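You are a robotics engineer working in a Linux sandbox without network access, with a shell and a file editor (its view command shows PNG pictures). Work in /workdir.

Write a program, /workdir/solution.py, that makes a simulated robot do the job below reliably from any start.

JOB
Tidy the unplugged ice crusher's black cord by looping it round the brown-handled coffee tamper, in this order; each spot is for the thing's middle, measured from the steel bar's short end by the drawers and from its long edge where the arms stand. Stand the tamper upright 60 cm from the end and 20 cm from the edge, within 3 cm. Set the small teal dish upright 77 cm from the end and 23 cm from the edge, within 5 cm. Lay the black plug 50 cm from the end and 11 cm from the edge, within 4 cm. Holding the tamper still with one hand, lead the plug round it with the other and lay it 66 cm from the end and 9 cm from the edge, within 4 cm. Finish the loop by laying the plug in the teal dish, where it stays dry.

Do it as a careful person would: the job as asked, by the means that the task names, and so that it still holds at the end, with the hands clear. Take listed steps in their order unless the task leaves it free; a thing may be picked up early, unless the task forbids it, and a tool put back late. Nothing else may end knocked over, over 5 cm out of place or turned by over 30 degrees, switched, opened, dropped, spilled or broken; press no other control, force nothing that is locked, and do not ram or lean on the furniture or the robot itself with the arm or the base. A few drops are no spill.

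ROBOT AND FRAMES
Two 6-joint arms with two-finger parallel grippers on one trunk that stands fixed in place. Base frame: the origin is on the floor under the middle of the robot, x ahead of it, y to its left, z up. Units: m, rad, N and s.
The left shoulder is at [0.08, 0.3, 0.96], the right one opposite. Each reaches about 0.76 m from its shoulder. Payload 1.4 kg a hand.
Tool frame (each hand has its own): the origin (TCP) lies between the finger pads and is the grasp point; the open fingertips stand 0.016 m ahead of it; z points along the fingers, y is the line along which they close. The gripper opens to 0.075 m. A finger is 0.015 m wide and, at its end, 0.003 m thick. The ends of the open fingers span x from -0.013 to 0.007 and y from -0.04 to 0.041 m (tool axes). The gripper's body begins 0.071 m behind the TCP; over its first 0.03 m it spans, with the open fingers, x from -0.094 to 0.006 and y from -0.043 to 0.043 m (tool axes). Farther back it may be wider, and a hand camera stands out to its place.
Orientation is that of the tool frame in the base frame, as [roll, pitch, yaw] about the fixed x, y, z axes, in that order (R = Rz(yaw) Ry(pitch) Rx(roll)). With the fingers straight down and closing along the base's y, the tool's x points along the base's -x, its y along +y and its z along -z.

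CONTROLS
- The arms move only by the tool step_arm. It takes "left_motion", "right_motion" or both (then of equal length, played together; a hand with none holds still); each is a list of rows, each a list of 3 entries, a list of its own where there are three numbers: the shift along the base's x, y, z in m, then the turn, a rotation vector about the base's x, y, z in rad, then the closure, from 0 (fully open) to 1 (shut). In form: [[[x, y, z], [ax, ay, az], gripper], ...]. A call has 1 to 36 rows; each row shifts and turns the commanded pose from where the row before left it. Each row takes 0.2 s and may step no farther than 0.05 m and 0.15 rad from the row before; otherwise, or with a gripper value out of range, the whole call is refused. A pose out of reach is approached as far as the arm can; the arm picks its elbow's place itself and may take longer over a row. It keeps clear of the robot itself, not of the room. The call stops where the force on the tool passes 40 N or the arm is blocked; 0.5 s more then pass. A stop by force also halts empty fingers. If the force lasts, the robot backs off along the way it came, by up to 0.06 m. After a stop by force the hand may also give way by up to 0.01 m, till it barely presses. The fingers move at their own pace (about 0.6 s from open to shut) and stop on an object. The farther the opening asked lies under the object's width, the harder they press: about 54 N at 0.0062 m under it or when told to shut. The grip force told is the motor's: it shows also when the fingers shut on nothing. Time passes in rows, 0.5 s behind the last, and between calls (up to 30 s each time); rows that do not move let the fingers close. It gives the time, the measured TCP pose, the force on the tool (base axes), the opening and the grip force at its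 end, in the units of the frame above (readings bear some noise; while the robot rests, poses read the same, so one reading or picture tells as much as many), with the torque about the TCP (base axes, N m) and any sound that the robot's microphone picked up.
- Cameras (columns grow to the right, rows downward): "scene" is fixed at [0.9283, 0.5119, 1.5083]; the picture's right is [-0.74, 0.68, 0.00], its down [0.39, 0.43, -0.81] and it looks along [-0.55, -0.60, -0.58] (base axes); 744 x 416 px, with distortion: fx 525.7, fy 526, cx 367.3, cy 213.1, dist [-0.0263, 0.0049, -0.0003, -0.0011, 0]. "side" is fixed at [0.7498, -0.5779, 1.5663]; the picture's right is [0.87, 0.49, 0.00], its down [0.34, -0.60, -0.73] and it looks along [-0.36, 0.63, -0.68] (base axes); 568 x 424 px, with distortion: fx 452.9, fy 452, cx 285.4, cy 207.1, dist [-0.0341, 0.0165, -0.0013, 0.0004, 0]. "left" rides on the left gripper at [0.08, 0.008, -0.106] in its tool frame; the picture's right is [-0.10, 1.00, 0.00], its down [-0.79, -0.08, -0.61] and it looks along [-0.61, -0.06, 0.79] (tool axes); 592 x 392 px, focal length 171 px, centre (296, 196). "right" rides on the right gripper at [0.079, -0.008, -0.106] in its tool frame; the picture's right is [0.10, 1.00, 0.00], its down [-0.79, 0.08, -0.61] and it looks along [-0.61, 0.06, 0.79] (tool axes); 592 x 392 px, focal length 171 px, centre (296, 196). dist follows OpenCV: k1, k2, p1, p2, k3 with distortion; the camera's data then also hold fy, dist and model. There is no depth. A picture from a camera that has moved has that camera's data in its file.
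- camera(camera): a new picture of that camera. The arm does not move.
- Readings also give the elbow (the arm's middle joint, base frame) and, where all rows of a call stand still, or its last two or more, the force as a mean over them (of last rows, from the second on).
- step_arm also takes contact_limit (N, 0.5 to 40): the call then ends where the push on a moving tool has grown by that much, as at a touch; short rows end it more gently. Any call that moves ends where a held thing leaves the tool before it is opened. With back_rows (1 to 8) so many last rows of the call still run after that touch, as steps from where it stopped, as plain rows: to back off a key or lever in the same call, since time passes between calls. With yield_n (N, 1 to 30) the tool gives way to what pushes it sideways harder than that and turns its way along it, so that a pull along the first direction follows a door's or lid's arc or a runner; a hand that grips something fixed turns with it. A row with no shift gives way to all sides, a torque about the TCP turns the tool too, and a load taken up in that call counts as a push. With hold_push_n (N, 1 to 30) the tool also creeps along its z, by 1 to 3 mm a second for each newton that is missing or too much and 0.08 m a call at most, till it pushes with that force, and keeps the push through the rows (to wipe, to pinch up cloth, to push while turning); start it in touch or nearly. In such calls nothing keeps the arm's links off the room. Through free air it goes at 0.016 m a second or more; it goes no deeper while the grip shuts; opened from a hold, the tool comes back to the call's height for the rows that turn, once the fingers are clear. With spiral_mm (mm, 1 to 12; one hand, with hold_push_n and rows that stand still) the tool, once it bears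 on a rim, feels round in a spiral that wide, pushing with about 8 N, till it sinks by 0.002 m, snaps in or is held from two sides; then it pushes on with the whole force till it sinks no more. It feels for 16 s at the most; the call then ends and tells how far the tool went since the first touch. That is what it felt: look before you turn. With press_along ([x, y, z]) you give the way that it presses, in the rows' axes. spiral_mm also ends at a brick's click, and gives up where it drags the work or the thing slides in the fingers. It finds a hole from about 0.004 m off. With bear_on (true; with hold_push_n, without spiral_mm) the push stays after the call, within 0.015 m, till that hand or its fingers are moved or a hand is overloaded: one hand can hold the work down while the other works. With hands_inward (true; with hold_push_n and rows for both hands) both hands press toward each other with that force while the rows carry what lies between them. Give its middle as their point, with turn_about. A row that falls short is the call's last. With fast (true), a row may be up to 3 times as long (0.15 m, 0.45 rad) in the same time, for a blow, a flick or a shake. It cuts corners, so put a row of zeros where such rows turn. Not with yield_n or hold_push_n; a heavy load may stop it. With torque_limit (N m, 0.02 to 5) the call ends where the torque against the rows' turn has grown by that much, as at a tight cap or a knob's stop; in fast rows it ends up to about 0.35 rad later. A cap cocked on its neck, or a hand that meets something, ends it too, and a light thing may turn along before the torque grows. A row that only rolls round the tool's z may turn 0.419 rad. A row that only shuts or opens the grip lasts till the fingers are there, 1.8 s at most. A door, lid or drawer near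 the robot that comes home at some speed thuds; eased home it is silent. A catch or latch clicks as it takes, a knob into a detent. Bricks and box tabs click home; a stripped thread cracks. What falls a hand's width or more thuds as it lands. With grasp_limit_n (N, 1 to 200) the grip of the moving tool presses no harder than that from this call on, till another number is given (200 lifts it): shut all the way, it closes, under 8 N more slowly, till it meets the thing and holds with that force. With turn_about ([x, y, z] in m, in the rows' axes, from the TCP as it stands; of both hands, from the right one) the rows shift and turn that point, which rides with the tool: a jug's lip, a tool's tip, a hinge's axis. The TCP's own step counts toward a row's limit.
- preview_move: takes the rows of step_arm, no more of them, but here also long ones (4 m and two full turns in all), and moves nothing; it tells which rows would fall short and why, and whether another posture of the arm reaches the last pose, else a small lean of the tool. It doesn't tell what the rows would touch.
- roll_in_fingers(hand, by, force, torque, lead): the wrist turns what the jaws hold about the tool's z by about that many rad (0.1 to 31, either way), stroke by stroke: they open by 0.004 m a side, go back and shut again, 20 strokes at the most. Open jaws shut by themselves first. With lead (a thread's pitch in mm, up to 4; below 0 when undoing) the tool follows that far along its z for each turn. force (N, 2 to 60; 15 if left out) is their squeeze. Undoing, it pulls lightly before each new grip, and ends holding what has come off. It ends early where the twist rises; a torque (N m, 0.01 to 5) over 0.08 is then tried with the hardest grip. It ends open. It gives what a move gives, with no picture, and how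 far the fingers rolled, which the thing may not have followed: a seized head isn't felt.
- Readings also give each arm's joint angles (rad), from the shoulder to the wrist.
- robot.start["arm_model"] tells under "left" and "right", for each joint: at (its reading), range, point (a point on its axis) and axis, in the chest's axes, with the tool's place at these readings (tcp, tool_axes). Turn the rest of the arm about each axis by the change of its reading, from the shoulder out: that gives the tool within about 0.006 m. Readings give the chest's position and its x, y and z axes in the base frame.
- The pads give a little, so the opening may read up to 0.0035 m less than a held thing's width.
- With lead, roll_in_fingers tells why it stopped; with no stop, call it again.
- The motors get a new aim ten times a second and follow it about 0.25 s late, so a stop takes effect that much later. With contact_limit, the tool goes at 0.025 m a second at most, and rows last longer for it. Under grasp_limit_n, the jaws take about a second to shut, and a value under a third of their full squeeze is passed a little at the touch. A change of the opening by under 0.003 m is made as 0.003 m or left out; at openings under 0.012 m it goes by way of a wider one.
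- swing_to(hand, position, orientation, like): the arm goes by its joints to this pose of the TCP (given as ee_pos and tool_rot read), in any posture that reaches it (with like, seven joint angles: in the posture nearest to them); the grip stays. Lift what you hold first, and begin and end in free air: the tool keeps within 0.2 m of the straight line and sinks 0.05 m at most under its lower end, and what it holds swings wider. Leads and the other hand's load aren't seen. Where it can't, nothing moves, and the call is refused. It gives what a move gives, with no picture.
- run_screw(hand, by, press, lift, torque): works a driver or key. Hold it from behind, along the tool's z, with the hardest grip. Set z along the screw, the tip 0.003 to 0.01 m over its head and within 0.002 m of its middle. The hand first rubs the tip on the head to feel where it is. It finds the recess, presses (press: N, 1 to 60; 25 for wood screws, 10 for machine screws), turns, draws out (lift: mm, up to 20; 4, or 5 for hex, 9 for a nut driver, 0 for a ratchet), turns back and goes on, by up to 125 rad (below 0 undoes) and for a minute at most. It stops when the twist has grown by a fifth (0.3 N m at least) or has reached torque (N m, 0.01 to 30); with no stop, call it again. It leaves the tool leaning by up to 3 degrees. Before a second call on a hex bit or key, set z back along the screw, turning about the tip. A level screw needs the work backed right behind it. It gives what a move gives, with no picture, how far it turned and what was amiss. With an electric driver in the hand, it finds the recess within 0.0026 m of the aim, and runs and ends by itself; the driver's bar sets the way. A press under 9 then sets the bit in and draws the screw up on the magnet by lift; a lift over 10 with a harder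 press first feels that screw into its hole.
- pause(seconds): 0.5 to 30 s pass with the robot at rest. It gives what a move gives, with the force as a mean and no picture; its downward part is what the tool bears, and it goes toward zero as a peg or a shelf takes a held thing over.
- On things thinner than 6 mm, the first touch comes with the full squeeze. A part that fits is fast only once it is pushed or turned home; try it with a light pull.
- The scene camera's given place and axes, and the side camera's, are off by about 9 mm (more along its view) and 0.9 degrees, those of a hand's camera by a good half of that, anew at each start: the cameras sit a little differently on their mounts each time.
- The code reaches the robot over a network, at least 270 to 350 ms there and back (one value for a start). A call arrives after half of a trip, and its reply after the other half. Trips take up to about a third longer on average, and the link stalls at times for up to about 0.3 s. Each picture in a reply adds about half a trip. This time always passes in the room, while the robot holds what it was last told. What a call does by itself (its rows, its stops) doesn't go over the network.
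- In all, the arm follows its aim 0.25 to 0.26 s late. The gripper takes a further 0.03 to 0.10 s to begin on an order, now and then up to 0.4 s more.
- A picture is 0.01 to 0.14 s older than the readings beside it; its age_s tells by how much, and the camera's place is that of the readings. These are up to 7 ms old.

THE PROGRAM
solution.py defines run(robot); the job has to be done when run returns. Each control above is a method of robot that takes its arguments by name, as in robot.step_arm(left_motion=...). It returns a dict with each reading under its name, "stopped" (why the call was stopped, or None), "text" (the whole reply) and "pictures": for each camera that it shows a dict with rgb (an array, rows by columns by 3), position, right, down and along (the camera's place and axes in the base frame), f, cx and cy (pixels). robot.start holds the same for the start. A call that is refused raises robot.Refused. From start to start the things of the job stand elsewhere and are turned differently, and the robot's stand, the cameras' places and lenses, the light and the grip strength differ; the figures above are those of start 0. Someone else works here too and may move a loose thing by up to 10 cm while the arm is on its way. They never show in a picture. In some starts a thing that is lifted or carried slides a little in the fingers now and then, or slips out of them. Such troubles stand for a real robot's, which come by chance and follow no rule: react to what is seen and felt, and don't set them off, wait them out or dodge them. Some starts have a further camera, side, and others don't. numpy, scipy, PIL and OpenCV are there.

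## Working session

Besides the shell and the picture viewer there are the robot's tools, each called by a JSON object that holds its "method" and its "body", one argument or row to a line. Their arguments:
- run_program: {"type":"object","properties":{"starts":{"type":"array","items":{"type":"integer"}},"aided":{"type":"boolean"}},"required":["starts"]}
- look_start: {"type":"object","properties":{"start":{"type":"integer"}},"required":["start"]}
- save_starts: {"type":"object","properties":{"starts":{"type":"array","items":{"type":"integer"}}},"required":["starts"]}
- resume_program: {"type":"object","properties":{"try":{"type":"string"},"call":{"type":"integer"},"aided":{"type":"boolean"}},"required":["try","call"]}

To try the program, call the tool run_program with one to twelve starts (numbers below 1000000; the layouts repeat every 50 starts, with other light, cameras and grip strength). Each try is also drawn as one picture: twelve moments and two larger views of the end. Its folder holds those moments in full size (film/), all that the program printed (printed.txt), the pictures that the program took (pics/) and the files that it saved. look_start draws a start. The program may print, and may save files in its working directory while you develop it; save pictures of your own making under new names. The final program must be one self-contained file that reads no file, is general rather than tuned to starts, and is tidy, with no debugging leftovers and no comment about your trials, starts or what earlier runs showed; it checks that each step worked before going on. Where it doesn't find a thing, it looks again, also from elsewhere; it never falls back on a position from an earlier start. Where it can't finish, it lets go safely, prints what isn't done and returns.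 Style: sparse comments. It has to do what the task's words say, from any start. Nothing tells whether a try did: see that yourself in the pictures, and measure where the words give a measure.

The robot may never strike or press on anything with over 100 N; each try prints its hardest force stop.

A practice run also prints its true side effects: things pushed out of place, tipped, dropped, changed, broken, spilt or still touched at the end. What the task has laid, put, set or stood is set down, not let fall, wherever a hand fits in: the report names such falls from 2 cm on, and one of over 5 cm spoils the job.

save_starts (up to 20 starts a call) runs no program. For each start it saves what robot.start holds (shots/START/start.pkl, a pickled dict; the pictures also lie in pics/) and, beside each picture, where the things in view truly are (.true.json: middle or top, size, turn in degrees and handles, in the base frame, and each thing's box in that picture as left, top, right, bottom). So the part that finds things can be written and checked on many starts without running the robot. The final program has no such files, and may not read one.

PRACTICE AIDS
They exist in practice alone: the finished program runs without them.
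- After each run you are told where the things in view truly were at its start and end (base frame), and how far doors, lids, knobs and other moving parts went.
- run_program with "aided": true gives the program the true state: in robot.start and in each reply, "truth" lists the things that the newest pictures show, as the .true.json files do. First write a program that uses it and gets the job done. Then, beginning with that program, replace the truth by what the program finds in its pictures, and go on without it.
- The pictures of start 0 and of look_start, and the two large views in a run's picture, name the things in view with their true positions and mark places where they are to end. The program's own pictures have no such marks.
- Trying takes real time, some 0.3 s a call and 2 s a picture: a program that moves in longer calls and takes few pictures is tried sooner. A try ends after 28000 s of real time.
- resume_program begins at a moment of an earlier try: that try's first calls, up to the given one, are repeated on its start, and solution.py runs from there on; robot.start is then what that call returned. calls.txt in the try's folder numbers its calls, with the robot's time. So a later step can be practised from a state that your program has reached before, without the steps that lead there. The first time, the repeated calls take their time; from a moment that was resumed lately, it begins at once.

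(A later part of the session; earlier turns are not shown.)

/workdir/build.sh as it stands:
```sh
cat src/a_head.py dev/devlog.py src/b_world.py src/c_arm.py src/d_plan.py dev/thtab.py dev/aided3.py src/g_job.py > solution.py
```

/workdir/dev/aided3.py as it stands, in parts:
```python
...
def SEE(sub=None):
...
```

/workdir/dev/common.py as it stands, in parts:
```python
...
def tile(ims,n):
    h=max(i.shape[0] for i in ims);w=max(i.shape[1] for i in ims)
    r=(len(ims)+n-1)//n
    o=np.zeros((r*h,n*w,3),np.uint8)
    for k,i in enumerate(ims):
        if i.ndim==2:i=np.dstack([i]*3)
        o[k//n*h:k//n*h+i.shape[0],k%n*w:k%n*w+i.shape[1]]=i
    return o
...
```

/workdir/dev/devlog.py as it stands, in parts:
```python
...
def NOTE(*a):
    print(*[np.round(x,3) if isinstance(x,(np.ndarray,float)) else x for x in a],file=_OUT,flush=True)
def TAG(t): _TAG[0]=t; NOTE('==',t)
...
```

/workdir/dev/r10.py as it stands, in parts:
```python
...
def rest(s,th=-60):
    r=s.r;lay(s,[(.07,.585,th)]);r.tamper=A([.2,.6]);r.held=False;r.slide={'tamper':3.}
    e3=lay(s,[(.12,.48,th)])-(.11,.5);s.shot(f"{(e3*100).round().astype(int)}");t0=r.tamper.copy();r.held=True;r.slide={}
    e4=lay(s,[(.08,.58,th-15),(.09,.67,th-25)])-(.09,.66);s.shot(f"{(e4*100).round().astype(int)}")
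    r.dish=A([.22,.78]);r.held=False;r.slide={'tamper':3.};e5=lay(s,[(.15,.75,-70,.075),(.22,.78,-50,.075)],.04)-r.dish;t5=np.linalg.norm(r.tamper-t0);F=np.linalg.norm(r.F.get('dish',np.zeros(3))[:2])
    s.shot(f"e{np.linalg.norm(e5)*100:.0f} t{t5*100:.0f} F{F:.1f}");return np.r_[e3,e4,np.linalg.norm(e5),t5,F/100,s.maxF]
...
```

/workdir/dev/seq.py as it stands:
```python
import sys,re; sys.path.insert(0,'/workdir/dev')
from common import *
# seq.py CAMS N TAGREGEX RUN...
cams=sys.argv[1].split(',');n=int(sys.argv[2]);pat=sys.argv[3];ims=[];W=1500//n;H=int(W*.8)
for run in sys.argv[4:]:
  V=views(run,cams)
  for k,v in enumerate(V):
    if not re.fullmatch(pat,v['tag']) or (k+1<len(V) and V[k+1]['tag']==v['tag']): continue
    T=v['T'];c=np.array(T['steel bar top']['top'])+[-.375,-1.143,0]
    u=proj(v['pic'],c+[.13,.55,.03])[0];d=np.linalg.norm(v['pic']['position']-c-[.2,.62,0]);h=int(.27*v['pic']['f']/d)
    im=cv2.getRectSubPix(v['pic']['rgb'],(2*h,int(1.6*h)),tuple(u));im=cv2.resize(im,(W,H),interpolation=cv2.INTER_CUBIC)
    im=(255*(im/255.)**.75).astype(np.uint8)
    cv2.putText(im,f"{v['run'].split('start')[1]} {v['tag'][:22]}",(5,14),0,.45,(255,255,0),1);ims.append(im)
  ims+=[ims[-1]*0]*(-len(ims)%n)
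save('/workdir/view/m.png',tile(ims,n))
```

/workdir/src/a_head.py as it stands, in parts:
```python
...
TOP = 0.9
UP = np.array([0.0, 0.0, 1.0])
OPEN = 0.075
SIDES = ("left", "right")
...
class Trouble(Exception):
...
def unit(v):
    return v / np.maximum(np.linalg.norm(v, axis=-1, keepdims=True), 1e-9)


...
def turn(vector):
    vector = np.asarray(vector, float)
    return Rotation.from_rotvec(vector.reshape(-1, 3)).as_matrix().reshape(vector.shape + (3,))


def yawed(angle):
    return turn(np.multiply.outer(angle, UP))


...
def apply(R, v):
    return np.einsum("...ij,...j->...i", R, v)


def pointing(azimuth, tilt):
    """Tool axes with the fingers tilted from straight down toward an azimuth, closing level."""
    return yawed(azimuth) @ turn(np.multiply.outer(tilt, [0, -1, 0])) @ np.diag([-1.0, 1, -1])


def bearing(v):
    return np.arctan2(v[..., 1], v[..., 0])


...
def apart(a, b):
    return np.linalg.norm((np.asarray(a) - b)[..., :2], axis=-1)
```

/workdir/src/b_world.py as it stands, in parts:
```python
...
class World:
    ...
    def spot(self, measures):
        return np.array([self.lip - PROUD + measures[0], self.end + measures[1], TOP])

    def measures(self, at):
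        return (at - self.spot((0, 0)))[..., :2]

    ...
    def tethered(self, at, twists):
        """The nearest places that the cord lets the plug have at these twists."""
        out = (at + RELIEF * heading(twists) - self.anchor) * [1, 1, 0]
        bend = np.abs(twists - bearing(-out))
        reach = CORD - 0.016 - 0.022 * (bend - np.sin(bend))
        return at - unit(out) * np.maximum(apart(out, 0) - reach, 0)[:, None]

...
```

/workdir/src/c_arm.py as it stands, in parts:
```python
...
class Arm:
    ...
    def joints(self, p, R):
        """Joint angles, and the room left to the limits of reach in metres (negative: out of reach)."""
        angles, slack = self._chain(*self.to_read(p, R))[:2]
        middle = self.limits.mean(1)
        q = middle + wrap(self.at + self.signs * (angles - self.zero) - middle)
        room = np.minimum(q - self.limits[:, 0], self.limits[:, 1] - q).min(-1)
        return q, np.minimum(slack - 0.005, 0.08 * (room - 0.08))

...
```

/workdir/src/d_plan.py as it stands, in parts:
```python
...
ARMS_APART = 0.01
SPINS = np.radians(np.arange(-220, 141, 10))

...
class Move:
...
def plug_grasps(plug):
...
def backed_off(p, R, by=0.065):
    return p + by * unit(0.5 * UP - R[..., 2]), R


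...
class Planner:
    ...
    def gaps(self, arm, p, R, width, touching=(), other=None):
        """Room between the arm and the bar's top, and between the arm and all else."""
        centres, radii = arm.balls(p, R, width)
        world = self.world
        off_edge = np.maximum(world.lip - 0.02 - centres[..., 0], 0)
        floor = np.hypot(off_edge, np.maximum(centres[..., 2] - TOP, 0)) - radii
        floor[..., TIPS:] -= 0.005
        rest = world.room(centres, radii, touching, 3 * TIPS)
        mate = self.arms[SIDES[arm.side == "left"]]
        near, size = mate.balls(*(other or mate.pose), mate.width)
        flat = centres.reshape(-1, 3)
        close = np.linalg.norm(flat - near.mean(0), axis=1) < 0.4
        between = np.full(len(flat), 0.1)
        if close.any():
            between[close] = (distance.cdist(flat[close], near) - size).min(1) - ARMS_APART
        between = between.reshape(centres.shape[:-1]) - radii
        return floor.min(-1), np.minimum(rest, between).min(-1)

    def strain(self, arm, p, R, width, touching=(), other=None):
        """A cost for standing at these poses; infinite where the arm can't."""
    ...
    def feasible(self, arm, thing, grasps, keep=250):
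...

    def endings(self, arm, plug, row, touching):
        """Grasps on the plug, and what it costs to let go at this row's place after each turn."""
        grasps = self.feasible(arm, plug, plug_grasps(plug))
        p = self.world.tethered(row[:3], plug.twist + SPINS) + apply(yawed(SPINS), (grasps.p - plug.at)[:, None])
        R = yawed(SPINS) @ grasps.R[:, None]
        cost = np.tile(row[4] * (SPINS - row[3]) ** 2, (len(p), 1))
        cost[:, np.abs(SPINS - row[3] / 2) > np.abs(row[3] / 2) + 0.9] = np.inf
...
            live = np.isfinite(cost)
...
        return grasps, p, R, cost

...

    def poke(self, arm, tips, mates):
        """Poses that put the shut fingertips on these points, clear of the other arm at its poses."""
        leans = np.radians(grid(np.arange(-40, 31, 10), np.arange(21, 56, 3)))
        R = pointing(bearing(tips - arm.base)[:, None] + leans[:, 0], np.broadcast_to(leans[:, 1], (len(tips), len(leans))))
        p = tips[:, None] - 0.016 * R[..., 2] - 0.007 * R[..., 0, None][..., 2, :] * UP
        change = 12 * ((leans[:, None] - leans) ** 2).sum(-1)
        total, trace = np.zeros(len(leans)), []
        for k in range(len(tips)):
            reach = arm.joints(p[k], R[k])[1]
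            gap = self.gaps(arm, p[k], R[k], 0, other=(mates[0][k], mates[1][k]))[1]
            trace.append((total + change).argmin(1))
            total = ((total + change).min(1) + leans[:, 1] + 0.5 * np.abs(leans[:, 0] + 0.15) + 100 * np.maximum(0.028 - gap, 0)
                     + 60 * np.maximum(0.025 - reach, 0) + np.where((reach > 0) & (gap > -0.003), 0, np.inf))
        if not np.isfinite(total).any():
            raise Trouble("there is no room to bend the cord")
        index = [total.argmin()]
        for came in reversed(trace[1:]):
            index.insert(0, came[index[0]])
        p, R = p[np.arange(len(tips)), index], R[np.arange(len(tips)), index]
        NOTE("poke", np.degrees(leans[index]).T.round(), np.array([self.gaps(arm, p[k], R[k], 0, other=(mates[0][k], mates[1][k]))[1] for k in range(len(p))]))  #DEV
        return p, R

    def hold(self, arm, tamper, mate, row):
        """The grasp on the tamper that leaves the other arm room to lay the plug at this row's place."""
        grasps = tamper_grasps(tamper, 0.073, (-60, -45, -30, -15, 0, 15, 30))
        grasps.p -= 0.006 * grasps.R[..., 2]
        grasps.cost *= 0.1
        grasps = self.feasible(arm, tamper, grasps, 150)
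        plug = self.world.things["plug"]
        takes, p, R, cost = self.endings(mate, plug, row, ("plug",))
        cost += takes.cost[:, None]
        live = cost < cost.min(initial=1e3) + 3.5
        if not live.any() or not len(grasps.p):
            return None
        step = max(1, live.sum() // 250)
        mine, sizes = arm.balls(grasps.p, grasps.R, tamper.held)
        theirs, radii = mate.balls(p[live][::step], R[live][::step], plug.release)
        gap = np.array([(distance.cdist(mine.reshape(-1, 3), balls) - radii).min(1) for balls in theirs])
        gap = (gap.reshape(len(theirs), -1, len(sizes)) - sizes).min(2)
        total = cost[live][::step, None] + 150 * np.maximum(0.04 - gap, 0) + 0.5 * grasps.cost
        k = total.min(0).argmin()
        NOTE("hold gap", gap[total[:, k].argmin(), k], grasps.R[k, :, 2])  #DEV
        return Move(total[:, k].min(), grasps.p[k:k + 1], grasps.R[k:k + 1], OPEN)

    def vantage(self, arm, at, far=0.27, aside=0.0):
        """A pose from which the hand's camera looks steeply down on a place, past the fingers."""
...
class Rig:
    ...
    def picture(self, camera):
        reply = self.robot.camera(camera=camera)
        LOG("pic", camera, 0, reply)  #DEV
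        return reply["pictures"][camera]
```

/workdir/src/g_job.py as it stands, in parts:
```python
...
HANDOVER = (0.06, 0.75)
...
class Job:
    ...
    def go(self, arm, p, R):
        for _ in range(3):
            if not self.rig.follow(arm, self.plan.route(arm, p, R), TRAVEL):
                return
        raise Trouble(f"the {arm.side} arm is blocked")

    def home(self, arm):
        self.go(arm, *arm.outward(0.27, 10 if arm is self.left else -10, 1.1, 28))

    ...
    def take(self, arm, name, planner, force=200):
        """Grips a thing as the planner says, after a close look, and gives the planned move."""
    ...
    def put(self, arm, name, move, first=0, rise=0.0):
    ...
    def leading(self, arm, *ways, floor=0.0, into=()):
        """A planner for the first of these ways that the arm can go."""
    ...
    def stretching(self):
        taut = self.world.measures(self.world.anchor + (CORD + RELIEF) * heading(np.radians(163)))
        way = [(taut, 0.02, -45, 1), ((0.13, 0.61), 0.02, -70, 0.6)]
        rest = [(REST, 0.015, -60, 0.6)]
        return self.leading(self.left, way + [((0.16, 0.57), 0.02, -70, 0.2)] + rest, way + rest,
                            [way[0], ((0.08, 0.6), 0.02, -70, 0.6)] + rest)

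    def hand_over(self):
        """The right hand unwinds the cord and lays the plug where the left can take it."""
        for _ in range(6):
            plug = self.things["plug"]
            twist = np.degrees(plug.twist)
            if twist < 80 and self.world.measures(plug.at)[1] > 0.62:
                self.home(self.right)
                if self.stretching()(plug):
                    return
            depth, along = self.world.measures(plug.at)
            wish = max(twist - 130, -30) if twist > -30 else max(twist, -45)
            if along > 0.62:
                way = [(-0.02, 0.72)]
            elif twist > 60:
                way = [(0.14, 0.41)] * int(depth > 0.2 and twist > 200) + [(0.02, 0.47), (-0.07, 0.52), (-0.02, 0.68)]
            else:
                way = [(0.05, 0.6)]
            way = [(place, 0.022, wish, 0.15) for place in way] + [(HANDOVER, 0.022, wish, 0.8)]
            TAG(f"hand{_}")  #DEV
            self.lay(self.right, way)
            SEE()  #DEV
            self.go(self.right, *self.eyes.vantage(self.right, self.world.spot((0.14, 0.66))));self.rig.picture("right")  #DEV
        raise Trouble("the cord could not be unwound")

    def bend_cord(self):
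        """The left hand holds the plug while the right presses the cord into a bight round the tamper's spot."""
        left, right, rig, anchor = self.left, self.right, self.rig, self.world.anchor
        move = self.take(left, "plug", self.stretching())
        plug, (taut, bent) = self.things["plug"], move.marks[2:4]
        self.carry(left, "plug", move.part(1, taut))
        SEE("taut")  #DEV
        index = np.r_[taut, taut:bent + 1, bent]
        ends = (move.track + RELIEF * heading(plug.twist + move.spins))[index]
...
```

```bash
cd /workdir; export OMP_NUM_THREADS=1; python3 dev/seq.py scene 7 'start|hand[012]|hand[012] down|bend|bend push|S3|S4|S4 down' 021_start55 021_start62; grep -h 'twists' runs/021_start55/notes.txt | head -4; grep -h 'stopped\|lag' runs/021_start{0,62}/notes.txt | cut -c1-200; tail -5 runs/021_start0/notes.txt | cut -c1-150; grep -h '^lag' runs/021_start{81,10,17,74,20}/notes.txt
```

```text
twists [279. 279. 159. 149. 159. 179. 189. 189.]
twists [242. 242. 132. 142. 142.]
twists [238. 238. 128. 138. 138.]
twists [243. 243. 133. 143. 143.]
lag [ 0.01   0.006 -0.008] [-0.008 -0.008  0.002] None
  step right 3 t 131.9 [0.6172, -0.2407, 0.9505] F [2.1, 0.7, -0.1] w 0.075 0.0 stopped in row 3 (right hand): the force on the tool passed its limit at 40 N (the readings are from after the stop); th
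  step left 3 t 180.5 [0.6613, -0.0891, 1.0046] F [5.0, -3.4, 1.4] w 0.0 38.4 stopped in row 3 (left hand): the held thing left the tool; the commanded pose is now the measured one stops so far: 1, th
lag [0.009 0.024 0.004] [-0.013 -0.005 -0.006] None
  step right 3 t 287.6 [0.5159, -0.2057, 0.9354] F [2.2, 0.8, -0.5] w 0.046 0.1 stopped in row 1 (right hand): the force on the tool passed its limit at 40 N (the readings are from after the stop); th
  step left 1 t 344.0 [0.6586, -0.0968, 0.9679] F [-2.1, 2.0, -1.5] w 0.037 53.6  stops so far: 1, the hardest at 40 N
  step left 1 t 345.1 [0.6562, -0.0951, 0.9684] F [15.1, -10.4, -0.9] w 0.037 54.4  stops so far: 1, the hardest at 40 N
  step left 3 t 347.4 [0.6569, -0.0962, 0.9712] F [8.1, -5.4, -0.9] w 0.074 0.1  stops so far: 1, the hardest at 40 N
  step left 6 t 349.6 [0.6122, -0.08, 1.0195] F [0.4, -0.1, -1.7] w 0.074 0.1  stops so far: 1, the hardest at 40 N
  step left 3 t 351.0 [0.6118, -0.0804, 1.0199] F [3.5, -2.8, -0.3] w 0.074 0.1  stops so far: 1, the hardest at 40 N
lag [0.015 0.018 0.001] [-0.011 -0.003 -0.003] None
lag [0.007 0.008 0.001] [-0.007 -0.002  0.   ] None
lag [ 0.009  0.012 -0.   ] [-0.01  -0.004  0.004] None
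lag [-0.002  0.019  0.001] [-0.006 -0.004 -0.001] None
lag [0.02  0.018 0.007] [-0.015 -0.003 -0.002] None
```

View /workdir/view/m.png

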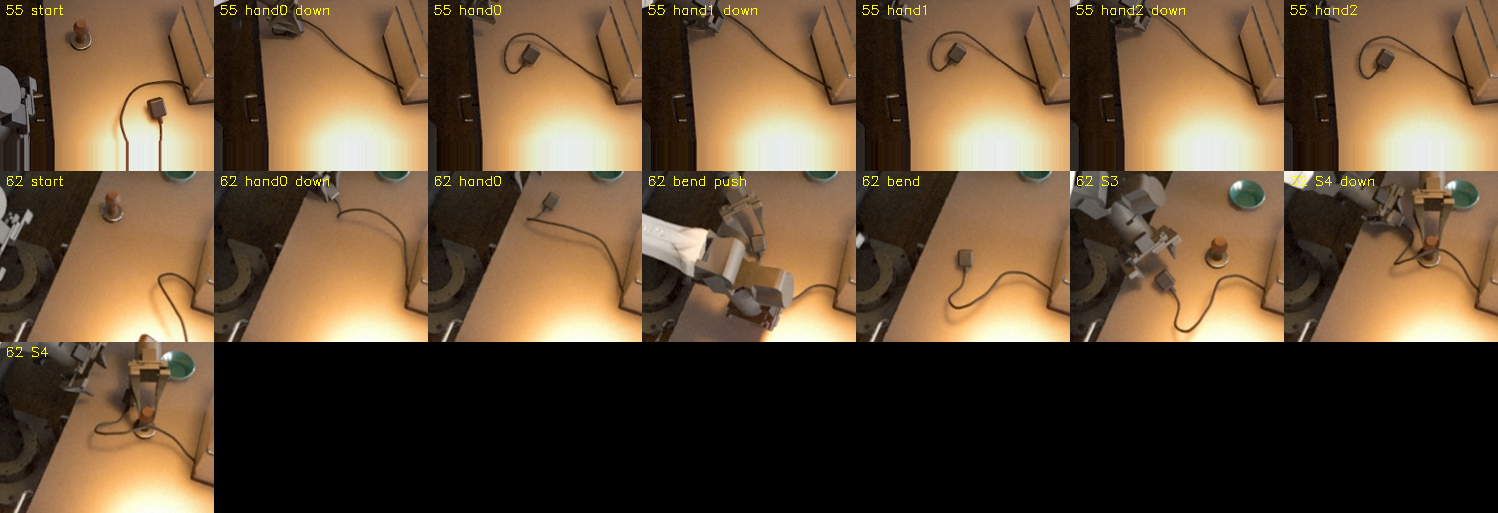

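```bash
cd /workdir; grep -h -B4 -A1 'passed its limit' runs/021_start{0,62}/notes.txt | cut -c1-110; python3 - <<'E'
p='/workdir/src/d_plan.py';s=open(p).read()
a=s.index('    def endings(');b=s.index('    def poke(')
s=s[:a]+'''    def eased(self, arm, plug, grasps, place, live):
        """Poses that hold the plug over a place after each turn, leaning it where reach demands, and that lean."""
        i, j = np.nonzero(live)
        middle = (place + plug.middle - plug.at)[j]
        spun = yawed(SPINS)[j]
        offset, R = apply(spun, grasps.p[i] - plug.middle), spun @ grasps.R[i]
        tilt = np.interp(apart(middle, arm.base), [0.3, 0.45, 0.58, 0.66], [0.1, 0.3, 0.65, 0.85])
        easy = pointing(bearing(middle - arm.base), tilt)[..., 2]
        full = unit(np.cross(R[..., 2], easy)) * np.arccos(np.clip((R[..., 2] * easy).sum(-1, keepdims=True), -1, 1))
        poses = np.zeros(live.shape + (3,)), np.zeros(live.shape + (3, 3)), np.zeros(live.shape)
        best, k = np.full(len(i), -np.inf), np.arange(len(i))
        for share in (0, 0.2, 0.4, 0.65, 0.9):
            leant, lean = turn(share * full[k]), share * np.linalg.norm(full[k], axis=1)
            rise = np.minimum(2 * lean, 1) * max(TOP + 0.032 - plug.middle[2], 0.003)
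            trial = middle[k] + apply(leant, offset[k]) + rise[:, None] * UP, leant @ R[k], lean
            reach = arm.joints(*trial[:2])[1]
            better = reach > np.where(best[k] > 0, best[k] + 0.004, best[k])
            for kept, new in zip(poses, trial):
                kept[i[k[better]], j[k[better]]] = new[better]
            best[k[better]] = reach[better]
            k = k[best[k] < 0.011]
            if not len(k):
                break
        return poses

    def endings(self, arm, plug, row, touching):
        """Grasps on the plug, and what it costs to let go at this row's place after each turn."""
        grasps = self.feasible(arm, plug, plug_grasps(plug), 150)
        live = np.tile(np.abs(SPINS - row[3] / 2) < np.abs(row[3] / 2) + 0.9, (len(grasps.p), 1))
        if not live.any():
            return grasps, None, None, np.full(live.shape, np.inf)
        p, R, lean = self.eased(arm, plug, grasps, self.world.tethered(row[:3], plug.twist + SPINS), live)
        cost = np.where(live, row[4] * (SPINS - row[3]) ** 2 + 6 * lean ** 2, np.inf)
        for back, weight in ((0, 1), (0.065, 0.3)):
            live = np.isfinite(cost)
            cost[live] += weight * self.strain(arm, *backed_off(p[live], R[live], back), plug.release, touching)
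        return grasps, p, R, cost

    def lead(self, arm, plug, way, into=()):
        """The cheapest grasp and turns that take the plug along rows of (place, wished turn, weight of the wish)."""
        counts = np.maximum(np.linalg.norm(np.diff(way[:, :3], axis=0), axis=1) / 0.025, np.abs(np.diff(way[:, 3])) / 0.4)
        marks = np.r_[0, np.cumsum(np.maximum(np.ceil(counts), 1))].astype(int)
        rows = np.stack([np.interp(np.arange(marks[-1] + 1), marks, column) for column in way.T], 1)
        touching = ("plug", *into)
        grasps, _, _, ending = self.endings(arm, plug, way[-1], touching)
        promise = grasps.cost + ending.min(1)
        order = np.argsort(promise)[:np.isfinite(promise).sum()]
        if not len(order):
            return None
        order = order[np.unique((np.linspace(0, 1, 70) ** 2 * (len(order) - 1)).astype(int))]
        grasps = grasps[order]
        total = np.where(SPINS == 0, grasps.cost[:, None], np.inf)
        change = np.abs(SPINS[:, None] - SPINS)
        change = np.where(change < 0.55, 0.3 * change ** 2, np.inf)
        trace = []
        for k, row in enumerate(rows[1:], 1):
            options = total[:, None] + (change if 1 < k < marks[-1] else np.where(change > 0, np.inf, 0))
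            total = options.min(2) + row[4] * (SPINS - row[3]) ** 2
            live = total < total.min() + 15
            if not live.any():
                return None
            places = self.world.tethered(row[:3], plug.twist + SPINS) if k > 1 else np.tile(row[:3], (len(SPINS), 1))
            p, R, lean = self.eased(arm, plug, grasps, places, live)
            total[~live] = np.inf
            total[live] += 0.3 * self.strain(arm, p[live], R[live], plug.held, touching) + 0.4 * lean[live] ** 2
            trace.append((options.argmin(2), p, R, places, lean))
        total += ending[order]
        if not np.isfinite(total).any():
            return None
        i, j = np.unravel_index(total.argmin(), total.shape)
        steps = []
        for came, p, R, places, lean in reversed(trace):
            steps.insert(0, (p[i, j], R[i, j], SPINS[j], places[j], lean[i, j]))
            j = came[i, j]
        p, R, spins, track, lean = map(np.array, zip((grasps.p[i], grasps.R[i], 0, plug.at, 0), *steps))
        NOTE("twists", np.degrees(plug.twist + spins[marks]).round(), "lean", np.degrees(lean[marks]).round(), total.min())  #DEV
        return Move(total.min(), p, R, OPEN, spins, track, marks)

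'''+s[b:]
s=s.replace('''        mate = self.arms[SIDES[arm.side == "left"]]
        near, size''','''        mate = self.arms.get(SIDES[arm.side == "left"])
        if mate is None:
            return floor.min(-1), rest.min(-1)
        near, size''')
s=s.replace("takes, p, R, cost = self.endings(mate, plug, row, (\"plug\",))","takes, p, R, cost = Planner(self.world, {}).endings(mate, plug, row, (\"plug\",))")
s=s.replace("np.arange(-220, 141, 10)","np.arange(-260, 141, 10)")
open(p,'w').write(s)

p='/workdir/src/g_job.py';s=open(p).read()
a=s.index('    def hand_over(');b=s.index('    def bend_cord(')
s=s[:a]+'''    def unwinding(self, arm):
        """A planner that pulls the cord out, turns the plug against its curl and lays it between the arms."""
        def planner(plug):
            twist, (depth, along) = np.degrees(plug.twist), self.world.measures(plug.at)
            most, wish = (max(twist - 230, -60), max(twist - 170, -30)) if twist > -30 else (max(twist, -30),) * 2
            if along > 0.58:
                way = [(-0.08, 0.66 if arm is self.left else 0.58)] * 2
            elif twist > 40:
                way = [(0.14, 0.41)] * int(depth > 0.2 and twist > 200) + [(0.02, 0.47), (-0.1, 0.52), (-0.1, 0.56)]
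            else:
                way = [(0.04, 0.6)]
            way = [(place, 0.025, most, 0.3) for place in way] + [(HANDOVER, 0.022, wish, 0.3)]
            return self.leading(arm, way)(plug)
        return planner

    def hand_over(self):
        for attempt in range(7):
            plug = self.things["plug"]
            if plug.twist < np.radians(80 + 12 * attempt) and self.stretching()(plug):
                if self.world.measures(plug.at)[1] > 0.58:
                    return
            TAG(f"hand{attempt}")  #DEV
            moves = {arm: self.unwinding(arm)(plug) for arm in (self.right, self.left)[:1 + (attempt > 0)]}
            arm = min(moves, key=lambda arm: moves[arm].cost if moves[arm] else np.inf)
            self.put(arm, "plug", self.take(arm, "plug", self.unwinding(arm)))
            SEE()  #DEV
            self.go(arm, *self.eyes.vantage(arm, self.world.spot((0.14, 0.66))));self.rig.picture(arm.side)  #DEV
            self.home(arm)
        raise Trouble("the cord could not be unwound")

'''+s[b:]
open(p,'w').write(s)
E
sh build.sh; export OMP_NUM_THREADS=1; python3 dev/mock.py 1 0 1 3 4 5 20 25 27 46 17 | cut -c1-90;  for i in 1 3 4 5 20 25 27 46; do echo $i; awk '/== bend/{exit} /^twists/{t=$0} /^plan plug/{print $3,t}' /tmp/mock/$i/notes.txt | tr -d '.' | tr -s ' '; done
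```

```text
lag [ 0.01   0.006 -0.008] [-0.008 -0.008  0.002] None
  step right 5 t 126.5 [0.6304, -0.2394, 0.9583] F [-3.4, -1.1, -1.0] w 0.0 0.0 
  step right 3 t 127.9 [0.6304, -0.2394, 0.9582] F [-8.7, -2.1, -2.7] w 0.0 0.0 
  step right 9 t 129.4 [0.6303, -0.2389, 0.9839] F [-5.6, -1.2, -0.9] w 0.0 0.1  right hand out of reach, appr
  step right 3 t 131.9 [0.6172, -0.2407, 0.9505] F [2.1, 0.7, -0.1] w 0.075 0.0 stopped in row 3 (right hand):
  step right 11 t 135.0 [0.3283, -0.3453, 1.1069] F [4.0, 2.1, 5.4] w 0.075 0.0  stops so far: 1, the hardest 
--
  step right 4 t 282.6 [0.4915, -0.1996, 0.9517] F [-3.7, 0.6, 1.0] w 0.075 0.0 
  step right 3 t 284.1 [0.5094, -0.2012, 0.9382] F [-10.8, 0.4, 4.4] w 0.075 0.0 
  step right 1 t 285.1 [0.5105, -0.2013, 0.9375] F [-10.8, -0.6, 7.0] w 0.075 0.1 
  step right 1 t 286.2 [0.5114, -0.2016, 0.9369] F [-13.3, 1.4, 9.2] w 0.075 0.1 
  step right 3 t 287.6 [0.5159, -0.2057, 0.9354] F [2.2, 0.8, -0.5] w 0.046 0.1 stopped in row 1 (right hand):
  step right 2 t 289.9 [0.5104, -0.2064, 0.9353] F [0.3, 0.8, 0.1] w 0.037 49.7  stops so far: 1, the hardest 
0 314s 187 calls cpu 7: S5 222 778 26 th -47 tilt 7 tamper 200 600 dish 222 778
1 308s 187 calls cpu 11: S5 222 778 27 th -57 tilt 19 tamper 200 600 dish 222 778
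3 356s 208 calls cpu 12: S5 222 778 34 th -61 tilt 30 tamper 200 600 dish 222 778
4 368s 210 calls cpu 8: S5 222 778 34 th -53 tilt 32 tamper 200 600 dish 222 778
5 357s 208 calls cpu 12: S5 222 778 27 th -63 tilt 29 tamper 200 600 dish 222 778
20 363s 209 calls cpu 8: S5 222 778 29 th -60 tilt 9 tamper 200 600 dish 222 778
25 314s 187 calls cpu 10: S5 222 778 31 th -55 tilt 4 tamper 200 600 dish 222 778
27 361s 209 calls cpu 13: S5 222 778 26 th -63 tilt 29 tamper 200 600 dish 222 778
46 360s 209 calls cpu 12: S5 222 778 30 th -52 tilt 7 tamper 200 600 dish 222 778
17 298s 185 calls cpu 11: S5 222 778 26 th -61 tilt 8 tamper 200 600 dish 222 778
1
right twists [216 206 -4 -14 -4 46 46] lean [0 0 0 0 0 0 0] 5407
3
right twists [324 304 164 174 184 184 254 254] lean [ 0 0 36 44 45 46 21 13] 26932
left twists [258 248 38 38 58 58] lean [ 0 3 16 16 19 19] 312
4
right twists [312 292 162 172 172 182 242 242] lean [ 0 0 41 36 52 37 0 0] 3068
right twists [242 232 22 22 32 32] lean [ 0 7 0 0 15 15] 6789
5
right twists [279 279 79 59 59 69 99 99] lean [ 0 6 53 9 0 0 38 38] 14384
right twists [117 107 -33 -33 -3 -3] lean [ 0 0 11 11 0 0] 1741
20
right twists [224 204 64 74 84 94 144 144] lean [ 0 1 49 40 36 37 30 30] 31267
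right twists [157 147 -63 -63 -63 -63] lean [0 9 0 0 0 0] 4216
25
right twists [157 157 -23 -23 -13 17 17] lean [ 0 0 19 0 0 41 41] 17394
27
right twists [316 306 166 166 176 176 246 246] lean [ 0 0 37 49 50 51 0 0] 27449
left twists [245 245 25 25 45 45] lean [ 0 0 20 20 21 21] 383
46
right twists [343 333 173 183 193 193 253 253] lean [ 0 0 42 39 39 40 17 9] 21368
left twists [255 245 25 25 55 55] lean [ 0 4 10 10 19 19] 3229
```

{"method": "run_program", "body": {
  "starts": [55,54,77,96],
  "aided": true
}}

```text
start 55: the program ran to its end; ended at 386 s after 223 calls; force stops 0; side effects: tamper is still touched; picture: runs/022_start55/film.png
truly, at the start (base frame, m): coffee tamper middle [0.507, 0.002, 0.944], turned -143.0 degrees; steel bar top top [0.78, 0.45, 0.9], turned -90.0 degrees; olive dish middle [0.657, 0.281, 0.918], turned 51.0 degrees; ice crusher plug middle [0.652, -0.191, 0.919], turned 9.0 degrees; copper jigger middle [0.5, -0.4, 0.943], turned 90.0 degrees; ice crusher cord middle [0.63, -0.201, 0.923]; spoon drawer middle [0.623, -0.4, 0.722], slid to 0.0 (shut 0.0, open 0.46); bar spoon middle [0.661, -0.37, 0.689], turned -97.0 degrees; ice maker flap middle [0.391, 0.665, 0.671], turned to -0.0 degrees (shut 0.0, open 95.0)
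truly, at the end (base frame, m): coffee tamper middle [0.602, -0.102, 0.944], turned -148.0 degrees; steel bar top top [0.78, 0.45, 0.9], turned -90.0 degrees; olive dish middle [0.626, 0.084, 0.918], turned 44.0 degrees; ice crusher plug middle [0.499, -0.18, 0.919], turned 55.0 degrees; ice crusher cord middle [0.625, -0.227, 0.922]; ice crusher middle [0.845, -0.1, 1.06], turned 90.0 degrees; copper jigger middle [0.5, -0.4, 0.943], turned 90.0 degrees; crushed ice bin middle [0.889, -0.1, 0.973], turned 90.0 degrees; ice crusher hopper drawer middle [0.877, -0.1, 1.161], slid to 0.0 (shut 0.0, open 0.17); ice crusher switch middle [0.963, -0.045, 1.079], turned to -0.0 degrees (shut 0.0, open 44.0); spoon drawer middle [0.623, -0.4, 0.722], slid to 0.0 (shut 0.0, open 0.46)
truly, parts that move: spoon drawer slides from 0 (shut) to 460 (open) mm: 0 at the start, 0 to 0 on the way, 0 at the end; ice maker flap turns from 0 (shut) to 95 (open) degrees: -0 at the start, -0 to -0 on the way, -0 at the end; ice crusher hopper drawer slides from 0 (shut) to 170 (open) mm: 0 at the start, 0 to 0 on the way, 0 at the end; ice crusher switch turns from 0 (shut) to 44 (open) degrees: -0 at the start, -0 to -0 on the way, -0 at the end
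start 247 502 19 th 279 tilt 29
hand0 68 754 19 th 59 tilt 30
bend 82 571 19 th -48 tilt 31
S3 110 494 19 th -33 tilt 31
missed plug 0.0
missed plug 0.0
missed plug 0.0
missed plug 0.0
missed plug 0.0
missed plug 0.0
Not done: the plug could not be gripped

start 54: the program crashed; ended at 0 s after 0 calls; force stops 0; side effects: none; picture: runs/022_start54/film.png
truly, at the start (base frame, m): coffee tamper middle [0.46, 0.002, 0.944], turned 57.0 degrees; olive dish middle [0.466, 0.233, 0.918], turned 33.0 degrees; ice crusher plug middle [0.698, -0.321, 0.919], turned 42.0 degrees; copper jigger middle [0.5, -0.45, 0.943], turned 90.0 degrees; spoon drawer middle [0.623, -0.45, 0.722], slid to 0.0 (shut 0.0, open 0.46); ice maker flap middle [0.391, 0.615, 0.671], turned to -0.0 degrees (shut 0.0, open 95.0); ice crusher cord middle [0.702, -0.291, 0.951]
truly, at the end (base frame, m): coffee tamper middle [0.46, 0.002, 0.944], turned 57.0 degrees; olive dish middle [0.466, 0.233, 0.918], turned 33.0 degrees; ice crusher plug middle [0.698, -0.321, 0.919], turned 42.0 degrees; copper jigger middle [0.5, -0.45, 0.943], turned 90.0 degrees; spoon drawer middle [0.623, -0.45, 0.722], slid to 0.0 (shut 0.0, open 0.46); ice maker flap middle [0.391, 0.615, 0.671], turned to -0.0 degrees (shut 0.0, open 95.0); ice crusher cord middle [0.702, -0.291, 0.951]
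truly, parts that move: spoon drawer slides from 0 (shut) to 460 (open) mm: 0 at the start, 0 to 0 on the way, 0 at the end; ice maker flap turns from 0 (shut) to 95 (open) degrees: -0 at the start, -0 to -0 on the way, -0 at the end
Traceback (most recent call last):
  File "solution.py", line 990, in run
    Job(robot).run()
    ~~~^^^^^^^
  File "solution.py", line 711, in __init__
    self.eyes = Eyes(self.rig, self.world)
                ~~~~^^^^^^^^^^^^^^^^^^^^^^
  File "solution.py", line 670, in __init__
    LOG('start',None,0,rig.robot.start);s.rig,s.world=rig,world;_E[0]=s;s.first=True;s.update()
                                                                                     ~~~~~~~~^^
  File "solution.py", line 672, in update
    c=_TRUTH['steel bar top']['top'];w=s.world
      ~~~~~~^^^^^^^^^^^^^^^^^
KeyError: 'steel bar top'

start 77: the program ran to its end; ended at 313 s after 176 calls; force stops 2, the hardest at 40 N; side effects: ice crusher cord is still touched; picture: runs/022_start77/film.png
truly, at the start (base frame, m): coffee tamper middle [0.447, -0.037, 0.944], turned -113.0 degrees; steel bar top top [0.73, 0.4, 0.9], turned -90.0 degrees; olive dish middle [0.488, 0.249, 0.918], turned -150.0 degrees; ice crusher plug middle [0.663, -0.346, 0.919], turned 46.0 degrees; copper jigger middle [0.45, -0.45, 0.943], turned 90.0 degrees; juice carton middle [0.462, 0.278, 0.596], turned -89.0 degrees; ice crusher cord middle [0.639, -0.324, 0.917]; spoon drawer middle [0.573, -0.45, 0.722], slid to 0.0 (shut 0.0, open 0.46); juice carton middle [0.465, 0.188, 0.596], turned -92.0 degrees; ice maker flap middle [0.341, 0.615, 0.671], turned to -0.0 degrees (shut 0.0, open 95.0); juice carton middle [0.462, 0.071, 0.596], turned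 -93.0 degrees
truly, at the end (base frame, m): coffee tamper middle [0.565, 0.119, 0.944], turned -112.0 degrees; steel bar top top [0.73, 0.4, 0.9], turned -90.0 degrees; olive dish middle [0.488, 0.249, 0.918], turned -150.0 degrees; ice crusher plug middle [0.359, -0.082, 0.89], turned -63.0 degrees; ice crusher cord middle [0.468, -0.107, 0.933]; copper jigger middle [0.45, -0.45, 0.943], turned 90.0 degrees; teaspoon middle [0.442, -0.325, 0.692], turned -78.0 degrees; juice carton middle [0.462, 0.071, 0.596], turned -93.0 degrees; ice crusher middle [0.778, -0.13, 1.06], turned 80.0 degrees
truly, parts that move: spoon drawer slides from 0 (shut) to 460 (open) mm: 0 at the start, 0 to 0 on the way, 0 at the end; ice maker flap turns from 0 (shut) to 95 (open) degrees: -0 at the start, -0 to -0 on the way, -0 at the end; ice crusher hopper drawer slides from 0 (shut) to 170 (open) mm: 0 at the start, 0 to 1.4 on the way, 1.4 at the end; juice cupboard door turns from 0 (shut) to 105 (open) degrees: 0 at the start, 0 to 0 on the way, 0 at the end
start 308 397 19 th 316 tilt 29
hand0 132 704 19 th 167 tilt 30
carry fell short
hand1 59 695 18 th 228 tilt 90
missed plug 0.0
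missed plug 0.0
missed plug 0.0043
carry fell short
hand2 5 723 -6 th 18 tilt 90
missed plug 0.0
missed plug 0.0043
carry fell short
Not done: the plug slipped

start 96: the program ran to its end; ended at 436 s after 242 calls; force stops 1, the hardest at 40 N; side effects: none; picture: runs/022_start96/film.png
truly, at the start (base frame, m): coffee tamper middle [0.457, -0.013, 0.944], turned -147.0 degrees; steel bar top top [0.78, 0.5, 0.9], turned -90.0 degrees; olive dish middle [0.465, 0.239, 0.918], turned 66.0 degrees; ice crusher plug middle [0.617, -0.135, 0.921], turned 73.0 degrees; copper jigger middle [0.5, -0.35, 0.943], turned 90.0 degrees; teaspoon middle [0.492, -0.225, 0.692], turned -78.0 degrees; spoon drawer middle [0.623, -0.35, 0.722], slid to 0.0 (shut 0.0, open 0.46); juice carton middle [0.515, 0.288, 0.596], turned -92.0 degrees; juice carton middle [0.512, 0.378, 0.596], turned -89.0 degrees; juice carton middle [0.512, 0.171, 0.596], turned -93.0 degrees; ice crusher cord middle [0.657, -0.147, 0.952]; juice cupboard door middle [0.41, 0.189, 0.474], turned to 0.0 degrees (shut 0.0, open 105.0)
truly, at the end (base frame, m): coffee tamper middle [0.607, -0.04, 0.944], turned -134.0 degrees; steel bar top top [0.78, 0.5, 0.9], turned -90.0 degrees; olive dish middle [0.631, 0.137, 0.918], turned 68.0 degrees; ice crusher plug middle [0.63, 0.127, 0.92], turned -11.0 degrees; copper jigger middle [0.5, -0.35, 0.943], turned 90.0 degrees; lid middle [0.512, 0.378, 0.711], turned -89.0 degrees; lid middle [0.515, 0.288, 0.711], turned -92.0 degrees; ice crusher cord middle [0.6, -0.021, 0.962]
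truly, parts that move: spoon drawer slides from 0 (shut) to 460 (open) mm: 0 at the start, 0 to 0 on the way, 0 at the end; juice cupboard door turns from 0 (shut) to 105 (open) degrees: 0 at the start, 0 to 0 on the way, 0 at the end; ice crusher hopper drawer slides from 0 (shut) to 170 (open) mm: 0 at the start, 0 to 0 on the way, 0 at the end
start 212 508 21 th 343 tilt 7
carry fell short
hand0 147 682 19 th 232 tilt 31
carry fell short
hand1 70 762 17 th 132 tilt 44
hand2 53 765 19 th -49 tilt 61
bend 103 573 19 th -59 tilt 67
S3 113 507 20 th -45 tilt 90
S4 90 666 17 th -65 tilt 50
S5 225 770 20 th -101 tilt 47 tamper 202 603 dish 226 780
```

```bash
cd /workdir; ls; wc -l src/*.py dev/*.py; cat build.sh; ls runs | tail -20
```

```text
build.sh
dev
pics
runs
shots
solution.py
src
src_v1
start0
summ.py
view
    75 src/a_head.py
    80 src/b_world.py
    95 src/c_arm.py
   397 src/d_plan.py
   300 src/g_job.py
    74 dev/aided1.py
    99 dev/aided2.py
    29 dev/aided3.py
    64 dev/common.py
    14 dev/cords.py
   560 dev/core.py
    16 dev/devlog.py
    14 dev/e1.py
    24 dev/e2.py
    29 dev/exp1.py
    38 dev/exp2.py
    42 dev/exp3.py
     6 dev/exp4.py
    82 dev/exp5.py
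    15 dev/fing.py
    25 dev/hand.py
    12 dev/k1.py
    12 dev/k2.py
    25 dev/k3.py
    20 dev/k4.py
    18 dev/k5.py
    18 dev/k6.py
    70 dev/lib0.py
    86 dev/lib1.py
    65 dev/manh.py
    10 dev/mk_th.py
    49 dev/mock.py
    14 dev/mont.py
    10 dev/mont2.py
    20 dev/orth.py
     5 dev/ov.py
    15 dev/pics.py
    33 dev/prof.py
    11 dev/r1.py
    30 dev/r10.py
    14 dev/r11.py
    18 dev/r12.py
    21 dev/r13.py
    32 dev/r14.py
    31 dev/r15.py
    36 dev/r16.py
    39 dev/r17.py
    25 dev/r18.py
    38 dev/r19.py
    25 dev/r2.py
    39 dev/r20.py
    33 dev/r3.py
    11 dev/r4.py
    36 dev/r5.py
     7 dev/r6.py
    25 dev/r7.py
     7 dev/r8.py
    32 dev/r9.py
   125 dev/rod.py
    15 dev/seq.py
    35 dev/shapes.py
    74 dev/sil.py
    14 dev/t1.py
    18 dev/t2.py
    16 dev/t3.py
     1 dev/thtab.py
    12 dev/track.py
  3380 total
cat src/a_head.py dev/devlog.py src/b_world.py src/c_arm.py src/d_plan.py dev/thtab.py dev/aided3.py src/g_job.py > solution.py
019_start17
019_start3
019_start31
019_start5
020_start1
020_start13
020_start3
020_start31
021_start0
021_start10
021_start17
021_start20
021_start55
021_start62
021_start74
021_start81
022_start54
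022_start55
022_start77
022_start96
```

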